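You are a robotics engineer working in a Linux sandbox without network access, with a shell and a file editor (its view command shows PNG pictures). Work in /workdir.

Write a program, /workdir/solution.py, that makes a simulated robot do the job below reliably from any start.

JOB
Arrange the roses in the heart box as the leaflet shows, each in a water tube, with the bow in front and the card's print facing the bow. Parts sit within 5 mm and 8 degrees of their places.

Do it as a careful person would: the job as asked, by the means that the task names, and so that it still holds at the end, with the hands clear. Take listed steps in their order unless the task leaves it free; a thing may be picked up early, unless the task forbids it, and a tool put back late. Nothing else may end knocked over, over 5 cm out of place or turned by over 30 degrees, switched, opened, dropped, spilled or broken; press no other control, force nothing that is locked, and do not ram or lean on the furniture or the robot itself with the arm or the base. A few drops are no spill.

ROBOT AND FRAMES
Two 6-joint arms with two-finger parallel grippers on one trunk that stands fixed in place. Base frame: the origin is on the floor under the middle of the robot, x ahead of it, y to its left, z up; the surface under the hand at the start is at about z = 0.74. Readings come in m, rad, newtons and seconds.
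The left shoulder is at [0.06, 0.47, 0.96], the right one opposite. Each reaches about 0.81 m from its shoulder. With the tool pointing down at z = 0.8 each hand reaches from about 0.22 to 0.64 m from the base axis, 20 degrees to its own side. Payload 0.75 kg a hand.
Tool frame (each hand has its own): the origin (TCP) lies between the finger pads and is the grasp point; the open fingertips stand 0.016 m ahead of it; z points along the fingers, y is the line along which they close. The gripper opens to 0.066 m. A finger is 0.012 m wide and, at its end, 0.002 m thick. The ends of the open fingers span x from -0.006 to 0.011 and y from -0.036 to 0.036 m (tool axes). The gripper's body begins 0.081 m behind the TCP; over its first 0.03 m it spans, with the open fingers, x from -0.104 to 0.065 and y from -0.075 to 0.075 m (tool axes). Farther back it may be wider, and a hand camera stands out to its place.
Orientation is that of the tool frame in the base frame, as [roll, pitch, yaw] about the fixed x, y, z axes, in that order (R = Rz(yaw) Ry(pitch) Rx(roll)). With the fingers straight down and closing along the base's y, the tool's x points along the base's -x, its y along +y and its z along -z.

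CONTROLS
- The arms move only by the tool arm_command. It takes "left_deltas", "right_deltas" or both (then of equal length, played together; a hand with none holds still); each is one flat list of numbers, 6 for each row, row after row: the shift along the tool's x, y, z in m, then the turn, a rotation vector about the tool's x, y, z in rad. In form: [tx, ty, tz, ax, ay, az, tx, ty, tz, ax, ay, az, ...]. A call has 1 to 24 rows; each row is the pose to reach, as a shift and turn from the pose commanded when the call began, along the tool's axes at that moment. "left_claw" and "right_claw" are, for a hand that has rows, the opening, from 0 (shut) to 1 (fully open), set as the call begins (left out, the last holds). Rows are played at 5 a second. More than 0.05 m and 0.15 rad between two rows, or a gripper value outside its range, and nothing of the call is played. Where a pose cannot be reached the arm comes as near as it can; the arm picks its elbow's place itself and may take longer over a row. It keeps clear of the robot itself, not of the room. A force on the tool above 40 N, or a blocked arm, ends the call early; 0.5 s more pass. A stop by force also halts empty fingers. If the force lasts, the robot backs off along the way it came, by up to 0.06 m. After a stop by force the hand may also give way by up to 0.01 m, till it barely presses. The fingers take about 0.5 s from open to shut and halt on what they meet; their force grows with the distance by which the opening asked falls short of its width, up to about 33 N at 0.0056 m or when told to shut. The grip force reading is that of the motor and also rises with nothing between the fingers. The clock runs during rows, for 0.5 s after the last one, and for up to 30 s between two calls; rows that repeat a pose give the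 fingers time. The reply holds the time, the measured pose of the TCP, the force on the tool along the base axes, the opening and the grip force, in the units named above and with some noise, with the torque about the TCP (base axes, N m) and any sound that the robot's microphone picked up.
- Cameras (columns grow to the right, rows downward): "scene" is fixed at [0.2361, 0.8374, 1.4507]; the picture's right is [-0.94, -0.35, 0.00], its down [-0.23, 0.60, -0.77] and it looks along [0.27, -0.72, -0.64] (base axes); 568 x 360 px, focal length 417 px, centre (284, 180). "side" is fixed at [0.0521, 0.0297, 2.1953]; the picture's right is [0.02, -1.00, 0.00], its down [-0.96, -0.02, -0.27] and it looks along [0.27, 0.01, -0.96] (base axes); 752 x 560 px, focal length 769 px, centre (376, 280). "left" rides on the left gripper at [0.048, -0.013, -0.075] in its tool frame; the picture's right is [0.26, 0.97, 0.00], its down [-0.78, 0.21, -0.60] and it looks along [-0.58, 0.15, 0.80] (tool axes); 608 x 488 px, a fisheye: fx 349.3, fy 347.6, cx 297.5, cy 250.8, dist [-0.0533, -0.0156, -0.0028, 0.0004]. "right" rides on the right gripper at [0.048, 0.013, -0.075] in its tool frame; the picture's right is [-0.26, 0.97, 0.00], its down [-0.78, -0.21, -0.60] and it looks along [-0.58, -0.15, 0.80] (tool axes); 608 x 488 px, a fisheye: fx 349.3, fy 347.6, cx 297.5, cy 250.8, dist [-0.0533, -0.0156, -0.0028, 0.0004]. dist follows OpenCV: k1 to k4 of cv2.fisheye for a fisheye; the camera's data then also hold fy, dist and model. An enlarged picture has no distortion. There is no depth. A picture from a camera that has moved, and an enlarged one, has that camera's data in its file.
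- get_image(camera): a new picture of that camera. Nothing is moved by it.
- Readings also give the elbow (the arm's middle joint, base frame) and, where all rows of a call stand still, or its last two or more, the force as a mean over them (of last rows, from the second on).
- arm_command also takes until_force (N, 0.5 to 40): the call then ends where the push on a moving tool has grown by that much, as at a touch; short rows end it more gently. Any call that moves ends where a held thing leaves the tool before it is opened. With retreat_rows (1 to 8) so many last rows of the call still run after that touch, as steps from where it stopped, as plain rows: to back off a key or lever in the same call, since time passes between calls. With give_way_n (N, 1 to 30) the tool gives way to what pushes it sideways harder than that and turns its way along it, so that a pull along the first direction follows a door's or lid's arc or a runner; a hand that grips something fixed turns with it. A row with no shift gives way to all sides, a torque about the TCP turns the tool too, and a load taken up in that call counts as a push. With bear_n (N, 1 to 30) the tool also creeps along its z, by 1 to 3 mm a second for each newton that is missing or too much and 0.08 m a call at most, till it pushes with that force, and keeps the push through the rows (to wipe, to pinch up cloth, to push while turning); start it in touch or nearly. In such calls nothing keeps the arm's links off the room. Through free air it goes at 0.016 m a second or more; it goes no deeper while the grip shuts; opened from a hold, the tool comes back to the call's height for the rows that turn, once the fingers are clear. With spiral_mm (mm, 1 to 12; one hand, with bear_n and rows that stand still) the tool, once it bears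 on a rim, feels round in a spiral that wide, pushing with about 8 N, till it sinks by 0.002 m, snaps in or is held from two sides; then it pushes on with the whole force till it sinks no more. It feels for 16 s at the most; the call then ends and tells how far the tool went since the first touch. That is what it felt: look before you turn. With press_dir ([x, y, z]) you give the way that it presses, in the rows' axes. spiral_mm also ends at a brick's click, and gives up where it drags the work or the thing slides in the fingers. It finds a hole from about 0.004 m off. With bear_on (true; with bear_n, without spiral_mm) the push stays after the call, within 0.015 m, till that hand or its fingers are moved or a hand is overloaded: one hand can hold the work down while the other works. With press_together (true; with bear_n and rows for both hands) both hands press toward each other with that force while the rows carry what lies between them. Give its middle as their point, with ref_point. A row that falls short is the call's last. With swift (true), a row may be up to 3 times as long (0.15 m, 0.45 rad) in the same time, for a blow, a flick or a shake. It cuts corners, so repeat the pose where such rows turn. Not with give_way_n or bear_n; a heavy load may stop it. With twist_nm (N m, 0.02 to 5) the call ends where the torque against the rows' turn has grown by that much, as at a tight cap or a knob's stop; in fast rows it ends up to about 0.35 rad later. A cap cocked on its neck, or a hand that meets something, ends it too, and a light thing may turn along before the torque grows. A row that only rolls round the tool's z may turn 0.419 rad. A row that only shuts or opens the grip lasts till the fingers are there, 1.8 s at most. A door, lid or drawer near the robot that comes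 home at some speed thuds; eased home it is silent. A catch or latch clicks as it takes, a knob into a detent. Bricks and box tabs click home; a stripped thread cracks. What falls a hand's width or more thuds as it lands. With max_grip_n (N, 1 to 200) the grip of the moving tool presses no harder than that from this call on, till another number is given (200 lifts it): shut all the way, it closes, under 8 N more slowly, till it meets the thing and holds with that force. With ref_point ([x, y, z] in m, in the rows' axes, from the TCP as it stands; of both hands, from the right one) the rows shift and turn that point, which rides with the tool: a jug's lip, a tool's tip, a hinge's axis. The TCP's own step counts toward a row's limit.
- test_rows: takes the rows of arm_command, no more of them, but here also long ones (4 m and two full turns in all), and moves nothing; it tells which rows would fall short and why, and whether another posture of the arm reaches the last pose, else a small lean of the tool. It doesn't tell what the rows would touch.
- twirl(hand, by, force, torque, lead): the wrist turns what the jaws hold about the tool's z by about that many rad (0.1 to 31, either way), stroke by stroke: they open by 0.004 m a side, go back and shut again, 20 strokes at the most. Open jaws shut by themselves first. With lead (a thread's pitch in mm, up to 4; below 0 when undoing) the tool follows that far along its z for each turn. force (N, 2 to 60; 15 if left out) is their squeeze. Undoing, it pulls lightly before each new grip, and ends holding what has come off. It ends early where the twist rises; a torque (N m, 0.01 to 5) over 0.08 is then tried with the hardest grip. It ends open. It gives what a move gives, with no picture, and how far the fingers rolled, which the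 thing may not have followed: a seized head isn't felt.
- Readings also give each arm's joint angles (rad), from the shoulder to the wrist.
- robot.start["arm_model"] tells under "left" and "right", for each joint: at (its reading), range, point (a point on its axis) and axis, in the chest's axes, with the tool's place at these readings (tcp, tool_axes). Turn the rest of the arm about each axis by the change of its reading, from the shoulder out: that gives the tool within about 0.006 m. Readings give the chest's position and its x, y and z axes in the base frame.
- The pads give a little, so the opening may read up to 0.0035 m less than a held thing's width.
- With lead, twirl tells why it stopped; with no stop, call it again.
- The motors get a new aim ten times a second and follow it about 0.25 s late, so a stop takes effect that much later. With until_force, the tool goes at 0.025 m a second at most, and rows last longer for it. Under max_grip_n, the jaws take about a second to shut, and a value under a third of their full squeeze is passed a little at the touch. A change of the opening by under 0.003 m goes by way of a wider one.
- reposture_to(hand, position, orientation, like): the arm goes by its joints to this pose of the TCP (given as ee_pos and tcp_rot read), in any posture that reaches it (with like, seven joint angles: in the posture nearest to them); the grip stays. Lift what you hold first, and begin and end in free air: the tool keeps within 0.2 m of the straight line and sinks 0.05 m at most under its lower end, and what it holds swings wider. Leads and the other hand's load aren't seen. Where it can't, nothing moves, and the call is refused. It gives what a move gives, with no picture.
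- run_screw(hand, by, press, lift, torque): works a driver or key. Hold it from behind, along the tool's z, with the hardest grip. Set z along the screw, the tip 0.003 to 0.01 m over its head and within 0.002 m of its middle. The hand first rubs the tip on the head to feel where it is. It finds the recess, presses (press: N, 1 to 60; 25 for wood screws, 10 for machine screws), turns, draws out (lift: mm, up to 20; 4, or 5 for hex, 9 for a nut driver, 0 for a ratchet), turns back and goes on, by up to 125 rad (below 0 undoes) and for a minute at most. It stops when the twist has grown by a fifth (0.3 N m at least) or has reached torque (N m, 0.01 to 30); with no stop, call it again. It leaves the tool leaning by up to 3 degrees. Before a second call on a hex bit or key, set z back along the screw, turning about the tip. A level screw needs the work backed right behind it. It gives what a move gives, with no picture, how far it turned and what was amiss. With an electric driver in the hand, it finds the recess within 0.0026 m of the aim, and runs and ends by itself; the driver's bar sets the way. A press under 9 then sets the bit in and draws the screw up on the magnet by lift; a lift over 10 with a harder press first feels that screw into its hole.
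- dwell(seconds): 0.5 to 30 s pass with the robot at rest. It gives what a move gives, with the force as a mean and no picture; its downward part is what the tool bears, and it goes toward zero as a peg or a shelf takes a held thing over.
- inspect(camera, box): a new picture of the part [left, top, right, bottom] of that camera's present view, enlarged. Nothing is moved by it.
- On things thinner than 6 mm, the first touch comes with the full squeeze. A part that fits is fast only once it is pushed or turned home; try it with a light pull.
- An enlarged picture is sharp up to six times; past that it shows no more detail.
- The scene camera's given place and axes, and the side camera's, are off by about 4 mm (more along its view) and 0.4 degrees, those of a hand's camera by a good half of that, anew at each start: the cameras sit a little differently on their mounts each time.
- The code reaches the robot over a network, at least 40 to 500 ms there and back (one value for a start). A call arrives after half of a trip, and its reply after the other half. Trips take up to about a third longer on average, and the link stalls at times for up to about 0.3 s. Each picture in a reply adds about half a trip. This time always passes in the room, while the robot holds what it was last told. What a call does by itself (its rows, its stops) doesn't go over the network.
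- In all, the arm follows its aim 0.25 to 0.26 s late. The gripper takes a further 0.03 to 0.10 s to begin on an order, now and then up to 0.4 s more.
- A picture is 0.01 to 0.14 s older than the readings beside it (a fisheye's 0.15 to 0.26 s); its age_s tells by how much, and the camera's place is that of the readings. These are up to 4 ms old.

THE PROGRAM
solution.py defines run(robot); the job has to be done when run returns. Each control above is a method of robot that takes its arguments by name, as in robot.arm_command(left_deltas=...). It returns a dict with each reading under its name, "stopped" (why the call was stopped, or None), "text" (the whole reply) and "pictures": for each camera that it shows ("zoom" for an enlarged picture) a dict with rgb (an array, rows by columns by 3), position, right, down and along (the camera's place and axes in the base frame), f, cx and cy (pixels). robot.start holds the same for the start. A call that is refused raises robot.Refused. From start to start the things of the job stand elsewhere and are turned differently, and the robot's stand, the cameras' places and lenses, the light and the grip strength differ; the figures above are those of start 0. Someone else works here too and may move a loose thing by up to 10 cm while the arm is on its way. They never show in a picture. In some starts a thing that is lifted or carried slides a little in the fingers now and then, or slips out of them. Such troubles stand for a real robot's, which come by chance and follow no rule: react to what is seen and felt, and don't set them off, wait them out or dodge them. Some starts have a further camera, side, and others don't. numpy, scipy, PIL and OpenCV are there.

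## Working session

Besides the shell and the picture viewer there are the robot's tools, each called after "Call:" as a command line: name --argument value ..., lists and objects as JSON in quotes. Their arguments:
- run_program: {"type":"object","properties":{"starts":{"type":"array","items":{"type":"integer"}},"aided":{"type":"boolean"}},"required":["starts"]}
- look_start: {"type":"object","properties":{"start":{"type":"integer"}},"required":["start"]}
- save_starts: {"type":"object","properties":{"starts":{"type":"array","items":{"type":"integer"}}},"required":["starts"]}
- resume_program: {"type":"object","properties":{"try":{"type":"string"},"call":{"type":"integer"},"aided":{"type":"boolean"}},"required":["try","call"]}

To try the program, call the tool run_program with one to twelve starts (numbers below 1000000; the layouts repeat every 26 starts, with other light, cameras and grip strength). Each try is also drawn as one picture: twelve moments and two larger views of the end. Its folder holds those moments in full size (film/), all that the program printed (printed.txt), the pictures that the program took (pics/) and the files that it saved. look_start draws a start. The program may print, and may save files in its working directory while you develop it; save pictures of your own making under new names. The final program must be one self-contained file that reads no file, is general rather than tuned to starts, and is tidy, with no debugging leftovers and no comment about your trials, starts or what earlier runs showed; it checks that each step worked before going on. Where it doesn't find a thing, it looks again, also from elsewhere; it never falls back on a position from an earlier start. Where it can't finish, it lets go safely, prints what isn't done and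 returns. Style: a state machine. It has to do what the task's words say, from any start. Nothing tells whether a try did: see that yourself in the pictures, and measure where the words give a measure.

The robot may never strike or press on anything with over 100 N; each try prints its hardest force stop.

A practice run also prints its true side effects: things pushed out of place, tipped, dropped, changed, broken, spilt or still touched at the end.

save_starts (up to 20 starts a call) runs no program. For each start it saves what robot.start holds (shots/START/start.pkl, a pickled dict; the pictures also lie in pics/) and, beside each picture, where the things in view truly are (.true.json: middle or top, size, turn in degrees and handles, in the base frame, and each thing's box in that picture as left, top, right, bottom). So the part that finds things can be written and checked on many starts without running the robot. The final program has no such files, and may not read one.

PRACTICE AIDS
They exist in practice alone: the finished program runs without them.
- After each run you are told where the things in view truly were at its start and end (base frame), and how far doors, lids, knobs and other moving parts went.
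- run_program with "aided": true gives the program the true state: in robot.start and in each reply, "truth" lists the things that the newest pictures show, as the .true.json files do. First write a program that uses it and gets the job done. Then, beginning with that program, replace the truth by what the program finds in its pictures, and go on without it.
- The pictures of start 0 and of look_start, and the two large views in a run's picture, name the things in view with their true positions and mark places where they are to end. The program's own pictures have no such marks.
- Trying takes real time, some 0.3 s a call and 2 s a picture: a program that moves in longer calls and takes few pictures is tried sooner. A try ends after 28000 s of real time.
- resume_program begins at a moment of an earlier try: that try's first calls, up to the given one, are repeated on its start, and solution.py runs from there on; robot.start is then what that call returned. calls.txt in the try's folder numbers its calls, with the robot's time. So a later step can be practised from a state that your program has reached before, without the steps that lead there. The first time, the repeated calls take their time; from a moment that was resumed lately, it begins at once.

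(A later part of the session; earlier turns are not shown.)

```bash
cd /workdir && cat src/a_geometry.py src/a_parts.py src/b_vision.py
```

```text
from collections import Counter, namedtuple
from dataclasses import dataclass
from functools import cached_property
from itertools import chain, product
from typing import Callable

import numpy as np
import cv2
from scipy import ndimage
from scipy.optimize import least_squares
from scipy.spatial.transform import Rotation

MM = 1e-3
DEG = np.pi / 180
TABLE = 0.74
UP = np.array([0.0, 0.0, 1.0])
inv = np.linalg.inv
norm = np.linalg.norm


class Trouble(Exception):
    """A step did not come off."""


# ---------------------------------------------------------------- poses

def frame(shift=(0, 0, 0), turn=(0, 0, 0)):
    pose = np.eye(4)
    pose[:3, :3] = cv2.Rodrigues(np.array(turn, float))[0]
    pose[:3, 3] = shift
    return pose


def twist(pose):
    return np.r_[pose[:3, 3], Rotation.from_matrix(pose[:3, :3]).as_rotvec()]


def flat(x, y, yaw=0.0, z=TABLE):
    return frame((x, y, z), (0, 0, yaw))


def carry(pose, points):
    return np.asarray(points) @ pose[:3, :3].T + pose[:3, 3]


def shifted(pose, shift):
    return frame(shift) @ pose


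def at_height(pose, z):
    return shifted(pose, UP * (z - pose[2, 3]))


def raised(pose, height):
    return pose @ frame(UP * height)


def spun(pose, angle):
    return pose @ frame(turn=UP * angle)


def heading(vector):
    return np.arctan2(vector[1], vector[0])


def wrap(angle, period=2 * np.pi):
    return (angle + period / 2) % period - period / 2


def unit(vector):
    return vector / (norm(vector, axis=-1, keepdims=True) + 1e-12)


def swing(start, end):
    """The smallest turn that takes one direction to another."""
    axis = np.cross(start, end)
    return unit(axis) * np.arctan2(norm(axis), np.dot(start, end))


def tool_pose(point, yaw=0.0, tilt=0.0):
    """Fingers down, the camera facing `yaw`, the fingertips swung that way by `tilt`."""
    return frame(point, (0, 0, yaw)) @ frame(turn=(0, np.pi - tilt, 0))


def level(pose, z=TABLE):
    return flat(*pose[:2, 3], heading(pose[:, 0]), z)
# ---------------------------------------------------------------- the shapes of the parts

def circle(radius, z, centre=(0, 0), count=24):
    angle = np.arange(count) * 2 * np.pi / count
    return np.column_stack([centre[0] + radius * np.cos(angle), centre[1] + radius * np.sin(angle), np.full(count, z)])


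def cylinder(radius, low, high, centre=(0, 0)):
    return np.vstack([circle(radius, low, centre), circle(radius, high, centre)])


def rectangle(half_x, half_y, z):
    return np.array([[half_x, half_y, z], [-half_x, half_y, z], [-half_x, -half_y, z], [half_x, -half_y, z]])


def block(half_x, half_y, low, high):
    return np.vstack([rectangle(half_x, half_y, low), rectangle(half_x, half_y, high)])


def filled(solid):
    """Points all over a convex solid."""
    return solid if len(solid) > 20 else np.unique(np.linspace(solid[:, None], solid, 7).reshape(-1, 3).round(3), axis=0)


def heart(radius, z, spacing=6 * MM):
    """A heart's outline about the middle socket; x runs from the point to the cleft."""
    angle = np.linspace(-np.arcsin(LOBE[1] / radius), 135 * DEG, 40)
    lobe = np.column_stack([LOBE[0] + radius * np.cos(angle), LOBE[1] + radius * np.sin(angle), np.full(40, z)])
    point = [LOBE[0] - LOBE[1] - radius * np.sqrt(2), 0, z]
    return resample(np.vstack([lobe, point, lobe[:0:-1] * [1, -1, 1]]), spacing)


def finger_solids(gap):
    """Slices of both fingers, in the tool's frame."""
    cuts = [np.array([[x * MM, gap / 2 + y * MM, z * MM] for x in across for y in through]) for z, across, through in FINGER]
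    return [np.vstack(pair) * [1, side, 1] for side in (1, -1) for pair in zip(cuts, cuts[1:])]


def clearance(points, gap):
    """How far points, given in the tool's frame, stay from the fingers and the gripper's body."""
    x, y, z = points.T / MM
    depth, across, through = zip(*FINGER[::-1])
    back, front, inner, outer = (np.interp(z, depth, column) for column in np.hstack([across, through]).T)
    side = abs(y) - gap / 2 / MM
    fingers = np.max([back - x, x - front, inner - side, side - outer, z - 15], 0)
    body = np.max([-104 - x, x - 70, abs(y) - 75, z + 72], 0)
    return np.minimum(fingers, body).min(initial=1e3) * MM


def tube_solids(foot, hidden=0.0):
    """A tube from `hidden` above its foot up."""
    body = cylinder(7.6 * MM, max(hidden, 5 * MM), 65 * MM)
    return [np.vstack([circle(5 * MM, hidden), body]) + foot, cylinder(9.65 * MM, 65 * MM, 75 * MM) + foot]


def stick_solid(length, hidden=0.0):
    """A pick's pointed stick, hanging from the origin."""
    return np.vstack([rectangle(MM, MM, hidden - length), block(3 * MM, 3 * MM, max(hidden, 5 * MM) - length, 0)])


def stalk_solid(tip, hidden=0.0):
    return np.vstack([circle(1.5 * MM, hidden), cylinder(3 * MM, max(hidden, 5 * MM), 77 * MM)]) + tip


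def bloom_solid(tip, margin=0.0):
    return np.vstack([circle(radius * MM + margin, z * MM) for z, radius in BLOOM]) + tip


FINGER = [(15, (-2, 9), (-0.5, 2)), (-20, (-13.5, 16), (3, 17)), (-45, (-23, 21), (5, 29)), (-56, (-28, 28), (6, 35)),
          (-75, (-28, 28), (6, 38))]
FINGER_LINES = [((6.5, 32.77, 14.5), (-0.5, 32.63, 14.1), 8), ((9.4, 35.72, 12.3), (15.84, 49.85, -20), 16),
                ((-1.77, 32.89, 11.3), (-20.55, 38.25, -40), 20)]
GRIPPER = np.array(list(product((-104, 65), (-75, 75), (-81, -111)))) * MM
DECK_FRONT, DECK_TOP = 0.183, 0.833  # of the deck on which the arms stand
BLOOM = [(79, 4), (89, 14), (113, 25), (116, 25), (123, 12)]
LOBE = np.array([0.9, 46.8]) * MM
SOCKETS = np.array([[0, 0, 0], [-1, -1, 0], [-1, 1, 0], [1, -1, 0], [1, 1, 0], [0, -2, 0], [0, 2, 0], [-2, 0, 0]]) * 38.89 * MM
CLEFT_SOCKET, POINT_SOCKET = np.array([[32.5, 0, 54], [-119.5, 0, 54]]) * MM
BOX_FLOOR, SOCKET_RIM, CAP_TOP, BOX_RIM = 4 * MM, 44 * MM, 82 * MM, 86 * MM
TUBE_RACK = np.array([47, 95, 28]) * MM
TUBE_HOLES = np.array([[x, y, 8] for x in (-24, 24) for y in (72, 24, -24, -72)]) * MM
ROSE_RACK = np.array([101, 101, 48]) * MM
ROSE_HOLES = np.array([[x, y, 8] for x in (-80, 0, 80) for y in (-80, 0, 80)]) * MM
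PICK_BLOCK = np.array([21.5, 61.5, 38]) * MM
BOW_HOLE, HOLDER_HOLE = np.array([[0, -40, 10], [0, 39, 10]]) * MM
CARD_BLOCK = np.array([30, 18, 20]) * MM
CARD_SOLID, CARD_MIDDLE = block(37.5 * MM, 0.6 * MM, -25 * MM, 25 * MM), 33 * MM
CARD_DOT = circle(3.7 * MM, 0, (0, -5.7 * MM))[:, [0, 2, 1]]
CLIP = np.vstack([rectangle(3 * MM, 14 * MM, -10 * MM), rectangle(4.1 * MM, 14 * MM, 10 * MM)])
BOW_CROWN = np.vstack([block(34 * MM, 8 * MM, -11 * MM, 13 * MM), rectangle(20 * MM, 7 * MM, -30 * MM)])
BOW_KNOT = np.vstack([block(6.7 * MM, 3.9 * MM, -7 * MM, 2 * MM), block(3.9 * MM, 6.7 * MM, -7 * MM, 2 * MM), rectangle(3.9 * MM, 3.9 * MM, 5.5 * MM)])
BOW_HEM = np.array([[x, side * y, 0.8 + 0.435 * x] for side in (1, -1)
                    for x, y in ((6, 1), (13, 4.7), (20, 7), (26, 7.2), (30, 5.4), (31.8, 2))[::side]]) * MM
BOW_LOOP = np.vstack([BOW_HEM, BOW_HEM * [1, 1, 0] - UP * 7.3 * MM])
# ---------------------------------------------------------------- pictures

class View:
    """A picture of a hand's camera, placed by that arm's present calibration."""

    def __init__(self, arm, picture, read=None):
        self.arm, self.gap, self.picture, self.raw = arm, arm.gap, picture, picture["rgb"]
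        self.read = camera_pose(picture) @ inv(arm.given_mount) if read is None else read
        self.focal = np.array([picture["f"], picture.get("fy", picture["f"])])
        self.centre = np.array([picture["cx"], picture["cy"]]) - 0.5
        self.lens = picture["dist"] if picture.get("model") == "fisheye" else None
        self.size = np.array(self.raw.shape[1::-1])
        self.tool = self.arm.corrected(self.read)
        self.pose = self.tool @ self.arm.mount
        self.eye = self.pose[:3, 3]

    def again(self):
        """The same picture under the arm's newest calibration."""
        view = View(self.arm, self.picture)
        view.gap = self.gap
        return view

    def bend(self, angle):
        return 1 + sum(k * angle ** (2 * i + 2) for i, k in enumerate(self.lens))

    def project(self, points):
        local = (points - self.eye) @ self.pose[:3, :3]
        if self.lens is None:
            return local[..., :2] / np.maximum(local[..., 2:], MM) * self.focal + self.centre
        radius = norm(local[..., :2], axis=-1, keepdims=True) + 1e-12
        angle = np.minimum(np.arctan2(radius, local[..., 2:]), 1.4)
        return local[..., :2] * (angle * self.bend(angle) / radius) * self.focal + self.centre

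    def rays(self, pixels):
        plane = (np.asarray(pixels, float) - self.centre) / self.focal
        if self.lens is not None:
            angle = radius = np.clip(norm(plane, axis=-1, keepdims=True), 1e-9, 1.15)
            for _ in range(12):
                angle = radius / self.bend(angle)
            plane = unit(plane) * np.tan(angle)
        return unit(np.concatenate([plane, np.ones_like(plane[..., :1])], -1)) @ self.pose[:3, :3].T

    def on_level(self, pixels, z):
        rays = self.rays(pixels)
        return self.eye + rays * (z - self.eye[2]) / np.minimum(rays[..., 2:], -0.02)

    def scale(self, point):
        """Pixels to the metre at a point."""
        return self.focal[0] / norm(point - self.eye)

    def cover(self, solids):
        """The pixels that convex solids cover."""
        mask = np.zeros(self.raw.shape[:2], np.uint8)
        for solid in solids:
            pixels = np.clip(self.project(solid), -9e3, 9e3).round().astype(np.int32)
            cv2.fillConvexPoly(mask, cv2.convexHull(pixels), 1)
        return mask

    @cached_property
    def clear(self):
        """1 where neither a finger nor the lens's rim hides the room."""
        hidden = self.cover(carry(self.tool, part) for part in finger_solids(self.gap))
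        if self.lens is not None:
            rows, columns = np.indices(hidden.shape)
            hidden[np.hypot(columns - self.centre[0], rows - self.centre[1]) > 0.93 * self.focal[0]] = 1
        return 1 - cv2.dilate(hidden, disc(3 if self.arm.knows_fingers else 14)).astype(np.float32)

    @cached_property
    def rgb(self):
        return cv2.GaussianBlur(self.raw * self.arm.gains.astype(np.float32), (0, 0), 0.7)

    def blend(self, *weights):
        return self.rgb @ np.float32(weights) / (self.rgb.sum(2) + 45)

    @cached_property
    def colour(self):
        return np.log(self.rgb + 20)

    @cached_property
    def light(self):
        return np.log(self.rgb.mean(2) + 20)

    @cached_property
    def dark(self):
        value = np.log(self.rgb.max(2) + 20)
        return np.clip((np.median(value[self.clear > 0]) - value) / 0.55, 0, 1)

    @cached_property
    def green(self):
        return np.clip(np.minimum(self.blend(-6, 6, 0), self.blend(0, 12, -12)), 0, 1)

    @cached_property
    def leafy(self):
        """Above 0.25 on a stalk, which is greener than wood and gold, and yellower than a tube."""
        rgb = cv2.GaussianBlur(self.rgb, (0, 0), 1.3) + 6
        shares = rgb / rgb.sum(2, keepdims=True)
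        margin = (shares @ np.float32([[-2.75, 5, -2.25], [-7.1, 7.9, 0.4], [6.95, -1.05, -4.55]]).T).min(2)
        return cv2.morphologyEx(np.clip(margin, 0, 0.5), cv2.MORPH_OPEN, disc(3))

    @cached_property
    def gold(self):
        return np.clip(np.minimum(self.blend(-12, 21, -9), self.blend(8, -3, -5)), 0, 1)

    @cached_property
    def rosy(self):
        return np.clip(np.minimum(self.blend(7, -15, 8), self.blend(10, -10, 0)), 0, 1)

    @cached_property
    def warm(self):
        return np.clip(self.blend(5, 0, -5), 0, 1)

    @cached_property
    def yellow(self):
        return self.blend(0, 5, -5)

    @cached_property
    def brass(self):
        """High on gold, also where it glares."""
        return self.yellow + np.clip(self.rgb[..., 0] / float(85 * self.arm.gains[0]) - 2, 0, 1)


def camera_pose(picture):
    axes = np.array([picture["right"], picture["down"], picture["along"]]).T
    return frame(picture["position"], Rotation.from_matrix(axes).as_rotvec())


def disc(radius):
    reach = int(radius)
    return (np.hypot(*np.mgrid[-reach:reach + 1, -reach:reach + 1]) <= radius).astype(np.uint8)


def sample(image, pixels, outside=cv2.BORDER_CONSTANT):
    spots = np.float32(pixels)
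    if spots.ndim == 2:
        return sample(image, spots[:, None], outside)[:, 0] if len(spots) else np.zeros(0)
    return cv2.remap(image, spots, None, cv2.INTER_LINEAR, borderMode=outside)


class Plan:
    """A square of the table as seen from straight above: rows along x, columns along y."""

    def __init__(self, centre, half, step, reach=np.inf):
        self.step = step
        ticks = np.arange(-half, half + step / 2, step)
        self.xy = np.dstack(np.meshgrid(centre[0] + ticks, centre[1] + ticks, indexing="ij"))
        self.beyond = norm(self.xy - centre[:2], axis=2) > reach

    def level(self, view, image, z):
        """The image laid on the level z, and where that is in sight."""
        pixels = view.project(np.dstack([self.xy, np.full(self.xy.shape[:2], z)]))
        return sample(image, pixels, cv2.BORDER_REPLICATE), sample(view.clear, pixels)

    def mean(self, image, outer, inner=0.0):
        """Means over a disc or ring about each cell."""
        reach = int(outer / self.step) + 1
        radius = np.hypot(*np.mgrid[-reach:reach + 1, -reach:reach + 1])
        kernel = np.clip(outer / self.step - radius + 0.5, 0, 1)
        if inner:
            kernel -= np.clip(inner / self.step - radius + 0.5, 0, 1)
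        return cv2.filter2D(image, -1, np.float32(kernel / kernel.sum()))

    def contrast(self, image, seen, limit):
        """How far each cell stands out from what is round it."""
        around = self.mean(image * seen, 18 * MM) / (self.mean(seen, 18 * MM) + 1e-3)
        return self.mean(np.clip(image - around, -limit, limit) * seen, 3 * MM)

    def footprint(self, view, image, height):
        """Where an upright block may stand whose colour the image marks: from -0.5 (not) to 0.5."""
        levels = [self.level(view, image, TABLE + z) for z in (0, height)]
        return self.mean(np.min([np.clip(2 * value - 0.9, -0.5, 0.5) * seen for value, seen in levels], 0), 3 * MM)

    def search(self, layers, yaws):
        """Where a pattern scores best. A layer is a score map and the pattern's points on it."""
        best = (-np.inf, None)
        size = len(self.xy)
        rim = int(max(norm(points[:, :2], axis=1).max() for _, points in layers) / self.step) + 2
        padded = [np.pad(score, rim) for score, _ in layers]
        for yaw in yaws:
            total = np.float32(-1e3) * self.beyond
            for score, (_, points) in zip(padded, layers):
                for i, j in (carry(flat(0, 0, yaw), points)[:, :2] / self.step).round().astype(int) + rim:
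                    total += score[i:i + size, j:j + size]
            if total.max() > best[0]:
                best = total.max(), flat(*self.xy.reshape(-1, 2)[total.argmax()], yaw)
        return best[0] / sum(len(points) for _, points in layers), best[1]


# ---------------------------------------------------------------- fitting shapes to edges

Edges = namedtuple("Edges", "view image points normals")
Fit = namedtuple("Fit", "pose support count information")


def loop_edges(view, image, pose, loop):
    """The edge points of a closed curve, inside which the image is high."""
    pixels = view.project(carry(pose, loop))
    along = unit(np.roll(pixels, -1, 0) - np.roll(pixels, 1, 0))
    normals = along[:, ::-1] * [1, -1]
    return Edges(view, image, loop, normals * np.sign(np.sum(normals * (pixels - pixels.mean(0)))))


def line_edges(view, image, pose, start, end, count):
    points = np.linspace(start, end, count)
    along = unit(np.gradient(view.project(carry(pose, points)), axis=0))
    return Edges(view, image, points, along[:, ::-1] * [1, -1])


def outline_edges(view, image, pose, solids, spacing=2 * MM):
    """The silhouette of a body made of convex solids, inside which the image is high."""
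    eye = carry(inv(pose), view.eye)
    facing = frame(turn=swing(UP, unit(np.vstack(solids).mean(0) - eye)))[:3, :3]

    def picture(points):
        local = (points - eye) @ facing
        return np.float32(1e3 * local[:, :2] / local[:, 2:])

    hulls = [solid[cv2.convexHull(picture(solid), returnPoints=False)[:, 0]] for solid in solids]
    parts = []
    for hull in hulls:
        edges = loop_edges(view, image, pose, resample(hull, spacing))
        for other in (picture(other) for other in hulls if other is not hull):
            edges = only(edges, [cv2.pointPolygonTest(other, spot, True) < -3 for spot in picture(edges.points).tolist()])
        parts.append(edges)
    return Edges(view, image, np.vstack([e.points for e in parts]), np.vstack([e.normals for e in parts]))


def resample(loop, spacing):
    loop = np.vstack([loop, loop[:1]])
    length = np.r_[0, np.cumsum(norm(np.diff(loop, axis=0), axis=1))]
    marks = np.linspace(0, length[-1], max(8, int(length[-1] / spacing)), endpoint=False)
    return np.column_stack([np.interp(marks, length, column) for column in loop.T])


def only(edges, keep):
    keep = np.array(keep, bool)
    return edges._replace(points=edges.points[keep], normals=edges.normals[keep])


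def unhidden(edges, pose, hidden):
    return only(edges, sample(hidden, edges.view.project(carry(pose, edges.points))) == 0)


def match_edges(edges, pose, reach, behind_fingers):
    """Looks across each edge point for the steepest fall of the image; gives the pixel and a weight."""
    view = edges.view
    pixels = view.project(carry(pose, edges.points))
    keep = np.all((pixels > 3) & (pixels < view.size - 4), axis=1)
    if behind_fingers:
        keep &= sample(view.clear, pixels) > 0.9
    edges, pixels = only(edges, keep), pixels[keep]
    if not keep.any():
        return edges, pixels, np.zeros(0)
    grain = np.sqrt(view.focal[0] / 350)
    count = int(max(2 * reach * view.scale(carry(pose, edges.points.mean(0))) / grain, 3)) + 4
    steps = np.arange(-count, count + 1) * grain / 2
    values = sample(edges.image, pixels[:, None] + edges.normals[:, None] * steps[:, None], cv2.BORDER_REPLICATE)
    fall = -2 * ndimage.gaussian_filter1d(values, 1.5, axis=1, order=1, mode="nearest")
    if fall.ndim == 3:
        fall = norm(fall, axis=2)
    peak = (fall[:, 3:-3] >= fall[:, 2:-4]) & (fall[:, 3:-3] > fall[:, 4:-2])
    best = 3 + np.argmax(peak * (np.sqrt(np.maximum(fall, 0)) * (1 - 0.5 * abs(steps / steps[-1])))[:, 3:-3], axis=1)
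    rows = np.arange(len(best))
    before, top, after = (fall[rows, best + k] for k in (-1, 0, 1))
    between = np.clip((after - before) / (2 * (2 * top - before - after) + 1e-9), -0.5, 0.5)
    found = pixels + edges.normals * (steps[best] + between * grain / 2)[:, None]
    return edges, found, np.clip(top / 0.04 - 0.25, 0, 1) * peak[rows, best - 3]


def fit_shape(shape, guess, slack, reaches=(5 * MM, 3 * MM, 1.5 * MM), behind_fingers=True):
    """Moves a pose till the edges shape(pose) lie on those of the pictures.

    slack is how far the guess may be off, as shifts and turns in its own axes.
    """
    slack = np.array(slack, float)
    free = np.flatnonzero(slack)
    state = np.zeros(6)
    support, count, information = 0.0, 0, np.zeros((6, 6))

    def posed(state):
        return guess @ frame(state[:3], state[3:])

    for reach in reaches:
        matches = [match_edges(edges, posed(state), reach, behind_fingers) for edges in shape(posed(state))]
        matches = [match for match in matches if len(match[2])]
        if not matches:
            return Fit(guess, 0.0, 0, information)
        strength = np.concatenate([weights for _, _, weights in matches])
        pixel = np.concatenate([np.full(len(w), 1 / e.view.scale(carry(guess, e.points.mean(0)))) for e, _, w in matches])

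        def misses(state):
            pose = posed(state)
            return pixel * np.concatenate([np.sum((e.view.project(carry(pose, e.points)) - found) * e.normals, 1)
                                           for e, found, _ in matches])

        noise = np.hypot(pixel, 0.3 * MM)
        for width in (1.0, 0.5, 0.25, 0.2):
            miss = misses(state)
            slope = np.column_stack([(misses(state + 1e-5 * np.eye(6)[k]) - miss) / 1e-5 for k in free])
            weights = strength / (1 + (miss / np.maximum(width * reach, 0.7 * pixel)) ** 2) ** 2 / noise ** 2
            information[np.ix_(free, free)] = slope.T @ (slope * weights[:, None])
            state[free] -= np.linalg.solve(information[np.ix_(free, free)] + np.diag(slack[free] ** -2),
                                           slope.T @ (weights * miss) + state[free] / slack[free] ** 2)
        support, count = np.mean(strength * (abs(misses(state)) < 1.5 * noise)), len(strength)
    return Fit(posed(state), support, count, information)


def best_fit(shape, guesses, slack, plain=0.85, **options):
    """The best supported fit from several guesses; a plainly good one ends the search."""
    fits = []
    for guess in guesses:
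        fits.append(fit_shape(shape, guess, slack, **options))
        if fits[-1].support > plain and fits[-1].count >= 24:
            break
    return max(fits, key=lambda fit: fit.support * np.sqrt(fit.count))


def around(pose, step, steps=2):
    """Poses on a grid about a pose, the nearest first."""
    shifts = sorted(product(range(-steps, steps + 1), range(-steps, steps + 1), [0]), key=norm)
    return [pose @ frame(np.multiply(shift, step)) for shift in shifts if norm(shift) <= steps]
```

```bash
cd /workdir && cat src/f_job.py
```

```text
# ---------------------------------------------------------------- the job

# In the leaflet's order: colour, socket, and the hand's turn that keeps its fingers off the clip and the other blooms.
BOUQUET = [("white", 0, 0), ("pink", 1, 0), ("pink", 2, 0), ("red", 3, -45), ("red", 4, 45), ("red", 5, 0), ("red", 6, 0), ("red", 7, 0)]
TUBE_ORDER = [3, 4, 5, 6, 0, 1, 2, 7]
STATIONS = [(0.36, 0.46), (0.36, 0.32), (0.26, 0.24), (0.24, 0.10), (0.40, 0.14), (0.46, 0.28), (0.30, 0.0), (0.22, 0.38), (0.42, 0.60)]
BOX_OUTLINE = heart(70.5 * MM, 0, 12 * MM)
PICKS = {HOLDER: frame(HOLDER_HOLE + UP * HOLDER.length), BOW: frame(BOW_HOLE + UP * BOW.length, -UP * 90 * DEG)}
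FOOTPRINTS = {"box": (0.115, 0.118), "tube rack": TUBE_RACK[:2], "pick block": PICK_BLOCK[:2] + (0, 12 * MM)}


@dataclass(eq=False)
class Step:
    name: str
    part: Part
    seat: Seat
    place: np.ndarray  # the mouth that the part goes into, in the box's frame
    take: Callable  # the state that fetches the part
    colour: str = None

    @property
    def home(self):
        return raised(self.place, self.part.length - self.seat.depth)


class Job:
    """A state machine: each state does one thing, checks it and gives the next state; trouble leads to `recover`."""

    def __init__(self, robot):
        self.robot, self.left, self.right = robot, Hand(robot, "left"), Hand(robot, "right")
        self.at = {}
        self.view = self.glimpse = self.spare = self.relay = self.lent = self.trouble = None
        self.stock = list(TUBE_HOLES)
        self.roses, self.done = [], []
        self.steps = [
            Step("the insert", INSERT, None, None, self.take_insert),
            *[Step(f"tube {number + 1}", TUBE, SOCKET, frame(SOCKETS[socket] + UP * SOCKET_RIM), self.take_tube)
              for number, socket in enumerate(TUBE_ORDER)],
            Step("the card holder", HOLDER, SQUARE, frame(CLEFT_SOCKET), self.take_pick),
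            *[Step(f"rose {number + 1} ({colour})", ROSE, CAP, frame(SOCKETS[socket] + UP * CAP_TOP, UP * turn * DEG), self.take_rose, colour)
              for number, (colour, socket, turn) in enumerate(BOUQUET)],
            Step("the bow", BOW, SQUARE, frame(POINT_SOCKET, -UP * 90 * DEG), self.take_pick),
            Step("the card", CARD, SLOT, frame(CLEFT_SOCKET + UP * (HOLDER.length + HOLDER.top - SQUARE.depth), -UP * 90 * DEG), self.find_card)]

    @property
    def step(self):
        return self.steps[0]

    def run(self):
        state, visits = self.survey, Counter()
        while state:
            visits[state, len(self.steps)] += 1
            try:
                state = state() if visits[state, len(self.steps)] <= 5 else self.give_up()
            except (Trouble, self.robot.Refused) as trouble:
                state, self.trouble = self.recover, trouble

    def advance(self):
        self.done.append(self.steps.pop(0))
        return self.step.take if self.steps else self.review

    def other(self, hand):
        return self.right if hand is self.left else self.left

    def use(self, hand):
        """Gives a hand the middle of the table."""
        self.other(hand).park()
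        self.note_clutter()
        return hand

    def load(self):
        """The tops of the parts that are in the box, in its frame."""
        return [carry(step.home, step.part.body[-1]) for step in self.done if step.seat]

    def note_clutter(self):
        """Tells the hands what stands about on the table, the step's own part aside."""
        if "tube rack" in self.at:
            box = self.at["box"]
            solids = [carry(box, solid) for solid in self.load() + [heart(70 * MM, BOX_RIM)]]
            solids += [carry(self.at["pick block"] @ PICKS[step.part], solid) for step in self.steps[1:] if step.part in PICKS for solid in step.part.body]
            solids += [carry(rose, ROSE.body[-1]) for rose in self.roses]
            solids += [carry(raised(self.at["card block"], CARD_MIDDLE), CARD_SOLID)] * (len(self.steps) > 1)
            self.left.clutter = self.right.clutter = np.vstack([filled(solid) for solid in solids])

    def show(self, hand):
        """Has the other hand's camera measure how a part hangs whose tip is out of the hand's own picture."""
        watcher, point = self.other(self.use(hand)), np.array([0.42, 0.1 * hand.shoulder[1], 1.03])
        hand.travel(tool_pose(point, hand.bearing(point), 20 * DEG))
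        views = [watcher.view_of(hand.part.ends(hand.held).mean(0), 0.3, tilt=30 * DEG, margin=90 * MM), hand.look()]
        fit = best_fit(lambda pose: [edges for view in views for edges in hand.part.edges(view, pose, 0)], hand.swings(60), slack(2, 0.5, 2, 3, 6, 0))
        watcher.park()
        if fit.support < 0.45:
            raise Trouble(f"the {hand.part.name} is not to be seen in the fingers")
        hand.hold = inv(hand.pose) @ fit.pose

    # ------------------------------------------------------------ looking

    def station_views(self, hand, stations):
        for x, y in stations:
            point = np.array([x, y * np.sign(hand.shoulder[1]), 1.06])
            hand.travel(tool_pose(point, hand.bearing(point) / 2), **({} if hand.part else hand.opening(hand.SPAN)))
            yield hand.look()

    def sweep(self, hand):
        views = list(self.station_views(hand, STATIONS[:5]))
        learn_camera(hand, views)
        return [view.again() for view in views]

    def search(self, hand, name, views, slack=LOOSE):
        """Looks for a thing in the given pictures, then all over this hand's side of the table."""
        fits = [recognise(view, name, slack) for view in views]
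        more = (recognise(view, name, slack) for view in self.station_views(hand, STATIONS[2:] + STATIONS[:2]))
        for fit in chain(sorted(filter(None, fits), key=lambda fit: -fit.support ** 2 * fit.count), filter(None, more)):
            if self.confirm(hand, name, level(fit.pose), slack):
                return self.at[name]
        raise Trouble(f"the {name} is not to be seen")

    def confirm(self, hand, name, place, slack=ON_TABLE, turn=0.0, shift=0.0):
        """Looks for a thing about a place, and notes where it is."""
        sight = SIGHTS[name]
        for _ in range(2):
            point = carry(place, sight.middle) + [0, shift, 0]
            self.view = hand.view_of(point, sight.distance + abs(shift), turn)
            fit = recognise(self.view, name, slack, place, self.load() if name == "box" else ())
            if not fit:
                return False
            place, shift = level(fit.pose), 0.0
            if norm(carry(place, sight.middle) - point) < 0.05:
                self.at[name] = place
                return True
        return False

    def find(self, hand, name):
        """Looks for a thing about where it last was, from one side after another, and then everywhere."""
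        if name in self.at:
            for turn, shift in ((0, 0), (20, 0.07), (-20, -0.07)):
                if self.confirm(hand, name, self.at[name], turn=turn * DEG, shift=shift):
                    return self.at[name]
        return self.search(hand, name, [], ON_TABLE)

    def find_box(self):
        """Once the insert is in, what its sockets told of the box's pose holds, unless the rim is seen elsewhere."""
        left, before = self.use(self.left), self.at["box"]
        self.glimpse = self.right.look()
        if self.done:
            view = left.view_of(carry(before, SIGHTS["box"].middle), SIGHTS["box"].distance)
            fit = fit_shape(lambda pose: visible(box_edges(view, pose), pose, self.load()), before, ON_TABLE)
            if fit.support > 0.48 and norm(carry(level(fit.pose) - before, BOX_OUTLINE), axis=1).max() < 10 * MM:
                return before
        return self.find(left, "box")

    def box_has_moved(self):
        """What the resting right hand's camera tells, since it last looked."""
        before, self.glimpse = self.glimpse, self.right.look()
        return box_change(before, self.glimpse, self.at["box"], self.at["rose rack"]) > 0.1

    def sightings(self, hand, name, stations):
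        """Sees a thing in full from several sides."""
        for nearness, turn, tilt in stations:
            view = hand.view_of(carry(self.at[name], SIGHTS[name].middle), SIGHTS[name].distance * nearness, turn * DEG, tilt * DEG)
            fit = recognise(view, name, LOOSE)
            if fit and fit.support > 0.62:
                yield name, view.again(), inv(view.tool) @ fit.pose

    # ------------------------------------------------------------ states

    def survey(self):
        left, right = self.left, self.right
        left.regain()
        right.regain()
        right.park()
        views = self.sweep(left)
        self.search(left, "box", views)
        self.search(left, "tubes", views)
        seen = list(self.sightings(left, "tubes", [(0.9, 30, 0), (0.7, 0, 15), (0.7, -35, -5)]))
        self.search(left, "pick block", views)
        self.search(left, "insert", views)
        seen += self.sightings(left, "insert", [(0.85, -30, 0), (0.7, 30, -5), (0.7, 0, 12)])
        left.park()
        views = self.sweep(right)
        self.search(right, "rose rack", views)
        seen += self.sightings(right, "tubes", [(0.9, -30, 0), (0.7, 0, 15), (0.7, 35, -5)])
        counts = Counter((name, view.arm) for name, view, _ in seen)
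        if len(counts) < 3 or min(counts.values()) < 2 or np.sqrt(np.mean(learn_joints([left, right], seen) ** 2)) > 2.5:
            raise Trouble("the pictures of the table do not agree")
        self.at.update({name: level(view.again().tool @ local) for name, view, local in seen})
        self.search(right, "card block", [view.again() for view in views], ON_TABLE)
        self.at["tube rack"] = self.at["tubes"]
        return self.take_insert

    def take_insert(self):
        left = self.use(self.left)
        self.find(left, "pick block")
        box, insert = self.find_box(), self.find(left, "insert")
        grasp = self.use(left).easiest_grasp(INSERT, [insert, self.dipped(box, BOX_RIM)], range(-30, 31, 10), range(10, 32, 3))
        if left.strain(insert @ grasp, INSERT.opening) < 0.8:
            self.lift_insert(grasp)
            return self.lay_insert
        self.spare = self.spare_place(grasp)
        self.lift_insert(left.easiest_grasp(INSERT, [insert, self.spare], range(0, 360, 45), range(0, 41, 5)))
        return self.set_insert_down

    def spare_place(self, grasp):
        """A free place for the insert, from which it can be taken with a given grasp."""
        left, box = self.left, self.at["box"]

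        def cost(place):
            return (left.strain(place @ grasp) + 100 * max(20 * MM - self.room(place, "box", "pick block"), 0)
                    + 0.1 * norm(twist(inv(place) @ self.at["insert"])) + abs(norm((place[:3, 3] - left.shoulder)[:2]) - 0.45))

        return min((flat(box[0, 3] - x, box[1, 3] + y, yaw * DEG) for x in np.arange(-0.04, 0.21, 0.03) for y in np.arange(0.26, 0.5, 0.03)
                    for yaw in (0, -50, 50)), key=cost)

    def set_insert_down(self):
        left = self.use(self.left)
        left.travel(raised(self.spare, 10 * MM) @ inv(left.hold), speed=0.1)
        left.bring(self.spare, speed=0.03, free=False)
        left.let_go(INSERT.opening, UP * 60 * MM)
        self.at["insert"] = self.spare
        return self.take_insert

    def lift_insert(self, grasp):
        left, insert = self.left, self.at["insert"]
        left.travel(raised(insert, 60 * MM) @ grasp)
        view = left.look()
        fit = best_fit(lambda pose: insert_edges(view, pose), around(insert, 5 * MM), ON_TABLE)
        if fit.support < 0.75:
            raise Trouble("the insert is not where it was")
        left.take(INSERT, fit.pose, grasp, 0.05)
        left.move(left.within_reach(shifted(left.pose, UP * 0.12)), speed=0.12)

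    def room(self, place, *names):
        """How far a heart of the box's size at some place stays from the named things."""
        outline = carry(place, BOX_OUTLINE)
        return min(np.max(abs(carry(inv(self.at[name]), outline) - SIGHTS[name].middle)[:, :2] - FOOTPRINTS[name], axis=1).min() for name in names)

    @staticmethod
    def dipped(box, height, back=0.0, dip=12 * DEG):
        """The insert over the box's floor with its point dipped, so that the box's corner guides it in."""
        return box @ frame((back - 0.09, 0, height), (0, -dip, 0)) @ frame((0.09, 0, 0))

    def lay_insert(self):
        left, box = self.left, self.at["box"]
        above = self.dipped(box, BOX_RIM + 25 * MM, 7 * MM) @ inv(left.hold)
        left.move(left.within_reach(at_height(above, left.pose[2, 3])), left.within_reach(above), speed=0.15)
        if self.box_has_moved():
            self.find(self.use(self.right), "box")
            self.spare = self.spare_place(inv(left.hold))
            return self.set_insert_down
        view = left.look()
        fit = best_fit(lambda pose: socket_edges(view, pose), [raised(pose, -slid * MM) for pose in left.swings(15) for slid in (0, 5, 10, 15)],
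                       slack(3, 3, 3, 3, 3, 3))
        left.hold = inv(view.tool) @ fit.pose
        path = [self.dipped(box, BOX_RIM + z * MM, back * MM) for z, back in ((15, 7), (-8, 7), (-10, -2), (-48, -2))]
        left.move(*[left.within_reach(pose @ inv(left.hold)) for pose in path], speed=0.035, free=False)
        if left.held[2, 3] > path[-1][2, 3] + 12 * MM:
            raise Trouble("the insert does not go into the box")
        way = self.way_for_box()
        path = [self.dipped(pose, 32 * MM, dip=dip * DEG) @ inv(left.hold) for pose, dip in zip(way, (4, 0))]
        left.move(*map(left.within_reach, path), speed=0.07, free=False)
        self.at["box"] = way[-1]
        left.bring(raised(way[-1], BOX_FLOOR + 6 * MM), speed=0.04, free=False)
        left.let_go(INSERT.opening, UP * 60 * MM)
        return self.check_insert

    def way_for_box(self):
        """The shortest free way along the table to where the left hand reaches every socket."""
        box, shoulder = self.at["box"], self.left.shoulder
        start = np.r_[box[:2, 3], heading(box[:, 0])]

        def room(place):
            return self.room(flat(*place), "tube rack", "pick block")

        def cost(corner, goal):
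            tight = min(room(place) for place in np.vstack([np.linspace(start, corner, 12)[1:], np.linspace(corner, goal, 6)[1:]]))
            beyond = norm(goal[:2] + [0.035, -0.02] - shoulder[:2]) - 0.555
            return norm((goal - start)[:2]) + 20 * max(beyond, 0) + 100 * max(15 * MM - tight, 0) + 5 * max(30 * MM - room(goal), 0)

        ways = [(np.r_[start[0] - first, start[1] + side - near / 2, 0], np.r_[start[0] - near, start[1] + side, 0])
                for side in np.arange(0.04, 0.45, 0.02) for near in np.arange(0, 0.13, 0.015) for first in (0, near / 2)]
        return [flat(*place) for place in min(ways, key=lambda way: cost(*way))]

    def check_insert(self):
        box = self.find_box()
        view = self.left.view_of(carry(box, (-0.02, 0, 0.04)), 0.2)
        fit = best_fit(lambda pose: socket_edges(view, pose), around(raised(box, BOX_FLOOR), 5 * MM), LOOSE / 2)
        if fit.support < 0.7 or fit.pose[2, 3] > TABLE + BOX_FLOOR + 5 * MM or fit.pose[2, 2] < np.cos(3 * DEG):
            raise Trouble("the insert does not lie flat in the box")
        self.at["box"] = level(fit.pose)
        return self.advance()

    def take_tube(self):
        left = self.use(self.left)
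        if not self.stock:
            raise Trouble("no tube is left in the rack")
        tube = left.facing(carry(self.at["tube rack"], self.stock.pop(0) + UP * TUBE.length))
        tube = spun(tube, left.easiest_turn(TUBE, tube, TUBE.grasp(), range(-90, 91, 15))[1])
        left.approach(TUBE, tube, TUBE.grasp())
        left.take(TUBE, left.examine(TUBE, tube, 20 * MM), TUBE.grasp(), 26 * MM)
        return self.set_part

    def set_part(self):
        left, step, box = self.use(self.left), self.step, self.at["box"]
        left.travel(left.hover(box @ step.place, step.seat))
        if self.box_has_moved():
            raise Trouble("the box has been moved")
        mouth = left.seat(box @ step.place, step.seat, [carry(box, solid) for solid in self.load()])
        self.at["box"] = mouth @ inv(step.place)
        return self.check_part

    def check_part(self):
        if not self.seated():
            raise Trouble(f"{self.step.name} is not in its place")
        return self.advance()

    def seated(self):
        """Whether the step's part, which the left hand is just above, sits in its place; one that stands proud is pushed home."""
        left, step = self.left, self.step
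        part, depth, home = step.part, step.seat.depth, self.at["box"] @ step.home
        if part is ROSE:
            return shows_rose(left.look(ROSE.ends(home, depth), 40 * MM), home, step.colour, depth)
        if part is CARD:
            return self.centred(home)
        if part is BOW:
            left.grip(left.SPAN)
        for _ in range(2):
            misfit = left.misfit(part, home, depth)
            if misfit is None or misfit[2, 3] < 8 * MM:
                return misfit is not None
            left.press(part, home, misfit[2, 3])
            left.approach(part, raised(home, 20 * MM), part.grasp())
        return False

    def centred(self, home):
        """Whether the card is seen in the middle of the clip, with its print to the front; it is shifted there if need be."""
        left = self.left
        for _ in range(4):
            seen = card_in_clip(left.view_of(home[:3, 3], 0.18, heading(home[:, 1]) - left.bearing(home[:3, 3]), 20 * DEG, 65 * MM), home)
            if seen is None:
                return False
            misfit = inv(seen[0]) @ seen[1]
            if norm(misfit[:3, 3]) < 2.8 * MM and abs(misfit[0, 2]) < 4.5 * DEG:
                return True
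            grasp = left.easiest_grasp(CARD, [home], [0], (15, 25))
            left.approach(CARD, seen[1], grasp)
            card = left.examine(CARD, seen[1], SLOT.depth)
            left.take(CARD, card, grasp, 2 * MM)
            left.settle(raised(card @ inv(misfit), MM) @ inv(left.hold), 0.8 * MM)
            left.let_go(CARD.opening, UP * 35 * MM)
        return False

    def take_pick(self):
        left, part = self.use(self.left), self.step.part
        pick = self.find(left, "pick block") @ PICKS[part]
        left.approach(part, pick, part.grasp())
        left.take(part, left.examine(part, pick, 28 * MM), part.grasp(), 36 * MM)
        return self.set_part

    def take_rose(self):
        """Takes the nearest rose of the step's colour; holes that the first picture hides get a look of their own."""
        right, colour = self.use(self.right), self.step.colour
        roses = [right.facing(head) for head in carry(self.find(right, "rose rack"), ROSE_HOLES + UP * ROSE.length)]
        roses = [(rose, tints(self.view, carry(rose, patch(12 * MM, 7 * MM)))) for rose in roses]
        roses = [(rose, shares) for rose, shares in roses if not shares or max(shares.values()) > 0.3]
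        for rose, shares in sorted(roses, key=lambda seen: (seen[1][colour] < 0.55, norm(seen[0][:3, 3] - right.shoulder))):
            if shares and shares[colour] < 0.2:
                continue
            self.roses = [other for other, _ in roses if other is not rose]
            grasp = self.use(right).easiest_grasp(ROSE, [rose, raised(rose, 35 * MM)], (0, -25, 25), range(18, 52, 3))
            right.approach(ROSE, rose, grasp)
            view = right.look(ROSE.ends(rose, 40 * MM), 40 * MM)
            if shows_rose(view, rose, colour, 40 * MM):
                right.take(ROSE, find_standing(view, rose), grasp, 46 * MM)
                return self.pass_rose
        raise Trouble(f"no {colour} rose is to be seen")

    def plan_relay(self, giver):
        """The hole and diagonal of the tube rack that suit both hands best, and the giving hand's turn about the rose."""
        plans = []
        for hole, diagonal in product(TUBE_HOLES, (-135, -45, 45, 135)):
            mouth = self.at["tube rack"] @ flat(*hole[:2], diagonal * DEG, TUBE_RACK[2])
            rose = leaning(mouth)
            taking = self.left.easiest_turn(ROSE, rose, ROSE.grasp(), range(-90, 91, 30))[0] + 5 * max(DECK_FRONT + 0.1 - rose[0, 3], 0)
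            if not plans or taking < min(plan[0] for plan in plans):
                giving, turn = giver.easiest_turn(ROSE, rose, inv(giver.hold), range(-180, 180, 30))
                plans.append((giving + taking, mouth, turn))
        return min(plans, key=lambda plan: plan[0])[1:]

    def pass_rose(self):
        """Leans the rose in a hole of the emptied tube rack, which both hands reach."""
        giver = self.use(self.right if self.right.part else self.left)
        if not giver.sees_tip:
            self.show(giver)
            self.find(giver, "tube rack")
        mouth, turn = self.plan_relay(giver)
        slant = spun(frame((2 * MM, 0, 0), (0, LEAN, 0)), turn)
        giver.travel(giver.hover(mouth @ slant, RACK_HOLE))
        mouth = giver.enter(mouth, RACK_HOLE, slant=slant)
        rose = spun(leaning(mouth), turn)
        giver.bring(rose, speed=0.03, free=False)
        self.relay = mouth
        giver.let_go(giver.SPAN, rose[:3, 2] * 40 * MM)
        return self.take_over_rose

    def take_over_rose(self):
        left, mouth = self.use(self.left), self.relay
        rose = leaning(mouth)
        solids = [carry(rose, solid) for solid in ROSE.body]
        sides = [rose @ tool_pose(-UP * 50 * MM, turn * DEG, tilt * DEG) @ left.standoff(0.2) for turn in (-90, -55, 55, 90) for tilt in (15, 25)]
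        left.travel(min(sides, key=left.strain), **left.opening(left.SPAN))
        view = left.look(ROSE.ends(rose), 40 * MM)
        mouth = find_mouth(view, mouth, RACK_HOLE, solids)
        rose = None if mouth is None else find_leaning(view, mouth)
        if rose is None:
            raise Trouble("the rose does not stand where it was put")
        turn = left.easiest_turn(ROSE, rose, ROSE.grasp(), range(-90, 91, 15))[1]
        left.approach(ROSE, spun(rose, turn), ROSE.grasp())
        closer = find_mouth(left.look([mouth[:3, 3]], 30 * MM), mouth, RACK_HOLE, solids)
        left.take(ROSE, spun(rose if closer is None else closer @ inv(mouth) @ rose, turn), ROSE.grasp(), 32 * MM)
        self.relay = None
        return self.set_part

    def find_card(self):
        """Notes the card's pose, with its print on the side of -y."""
        right = self.use(self.right)
        card = raised(self.find(right, "card block"), CARD_MIDDLE)
        right.travel(right.vantage(card[:3, 3], 0.18, heading(card[:, 1]) - right.bearing(card[:3, 3]), 15 * DEG))
        card = right.examine(CARD, card, 12 * MM)
        self.at["card"] = card if shows_print(right.look(carry(card, CARD_SOLID)), card) else spun(card, np.pi)
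        return self.take_card

    def take_card(self):
        left, card = self.left, self.at["card"]
        poses = [raised(card, 20 * MM), raised(self.at["box"] @ self.step.place, CARD.length + SLOT.hover)]
        grasp = left.easiest_grasp(CARD, poses, [0], range(15, 51, 5))
        if left.strain(poses[0] @ grasp, CARD.opening) > 0.8 and not self.lent:
            return self.lend_stand
        self.use(left).approach(CARD, card, grasp)
        left.take(CARD, left.examine(CARD, card, 12 * MM), grasp, 25 * MM)
        return self.set_part

    def lend_stand(self):
        """Stands the card with its block on the tube rack, where the left hand can take it with the print the right way."""
        places = [self.left.facing(carry(self.at["tube rack"], (0, y * MM, TUBE_RACK[2]))) for y in (-45, 0, 45)]
        place = min(places, key=lambda place: max(norm(place[:3, 3] - hand.shoulder) for hand in (self.left, self.right)))
        home = level(self.at["card"])
        self.carry_stand(home, place)
        self.lent, self.at["card"] = (place, home), raised(place, CARD_MIDDLE)
        return self.take_card

    def carry_stand(self, start, end):
        right = self.use(self.right)
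        grasp = right.easiest_grasp(STAND, [start, end], (0, 180), range(0, 36, 5))
        right.travel(raised(start, 70 * MM) @ grasp, **right.opening(STAND.opening))
        right.take(STAND, start, grasp, 10 * MM)
        right.bring(at_height(start, TABLE + 55 * MM), at_height(end, TABLE + 55 * MM), raised(end, 10 * MM), speed=0.1)
        right.bring(raised(end, -MM), speed=0.02, free=False)
        right.let_go(STAND.opening, UP * 70 * MM)

    def review(self):
        """Puts back what was borrowed, looks the blooms over and clears the hands away."""
        if self.lent:
            self.carry_stand(*self.lent)
            self.lent = None
        left, box = self.use(self.left), self.at["box"]
        view = left.view_of(carry(box, (0.06, 0, 0.12)), 0.3)
        view.clear *= 1 - view.cover([carry(box @ self.done[-1].home, 1.25 * CARD_SOLID)])
        for step in self.done:
            shares = step.colour and tints(view, carry(box @ step.home, patch(12 * MM, 7 * MM)))
            if shares and shares[step.colour] < 0.4:
                print(f"Not done: {step.name} is no longer seen in its place.")
        left.park()

    def recover(self):
        """Finds out where the step's part and its place now are, and goes on from there."""
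        left, right = self.left, self.right
        left.withdraw()
        right.withdraw()
        if right.part is STAND:
            right.put_back()
        if "tube rack" not in self.at or not self.steps:
            return self.survey if self.steps else self.review
        step = self.step
        if step.part is INSERT:
            return self.lay_insert if left.part else self.take_insert
        if right.part:
            self.find(self.use(right), "tube rack")
            return self.pass_rose
        self.find_box()
        if left.part:
            return self.pass_rose if left.askew else self.set_part
        if self.relay is not None:
            before = self.at["tube rack"]
            self.relay = self.find(left, "tube rack") @ inv(before) @ self.relay
            return self.take_over_rose
        left.approach(step.part, raised(self.at["box"] @ step.place, step.part.length - step.seat.release), step.part.grasp())
        if self.seated():
            return self.advance()
        if step.part is TUBE:
            rack = self.find(left, "tube rack")
            self.stock = [hole for hole in TUBE_HOLES
                          if sample(self.view.green, self.view.project(carry(rack, circle(6 * MM, 73 * MM) + hole))).mean() > 0.5]
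        return step.take

    def give_up(self):
        for hand in (self.left, self.right):
            try:
                hand.withdraw()
                if hand.part:
                    self.use(hand).put_back()
                hand.park()
            except (Trouble, self.robot.Refused) as trouble:
                print(f"The {hand.name} hand is not clear: {trouble}")
        print(f"Stopped, since {self.trouble}. Not done: {', '.join(step.name for step in self.steps) or 'the last look'}.")


def run(robot):
    Job(robot).run()
```

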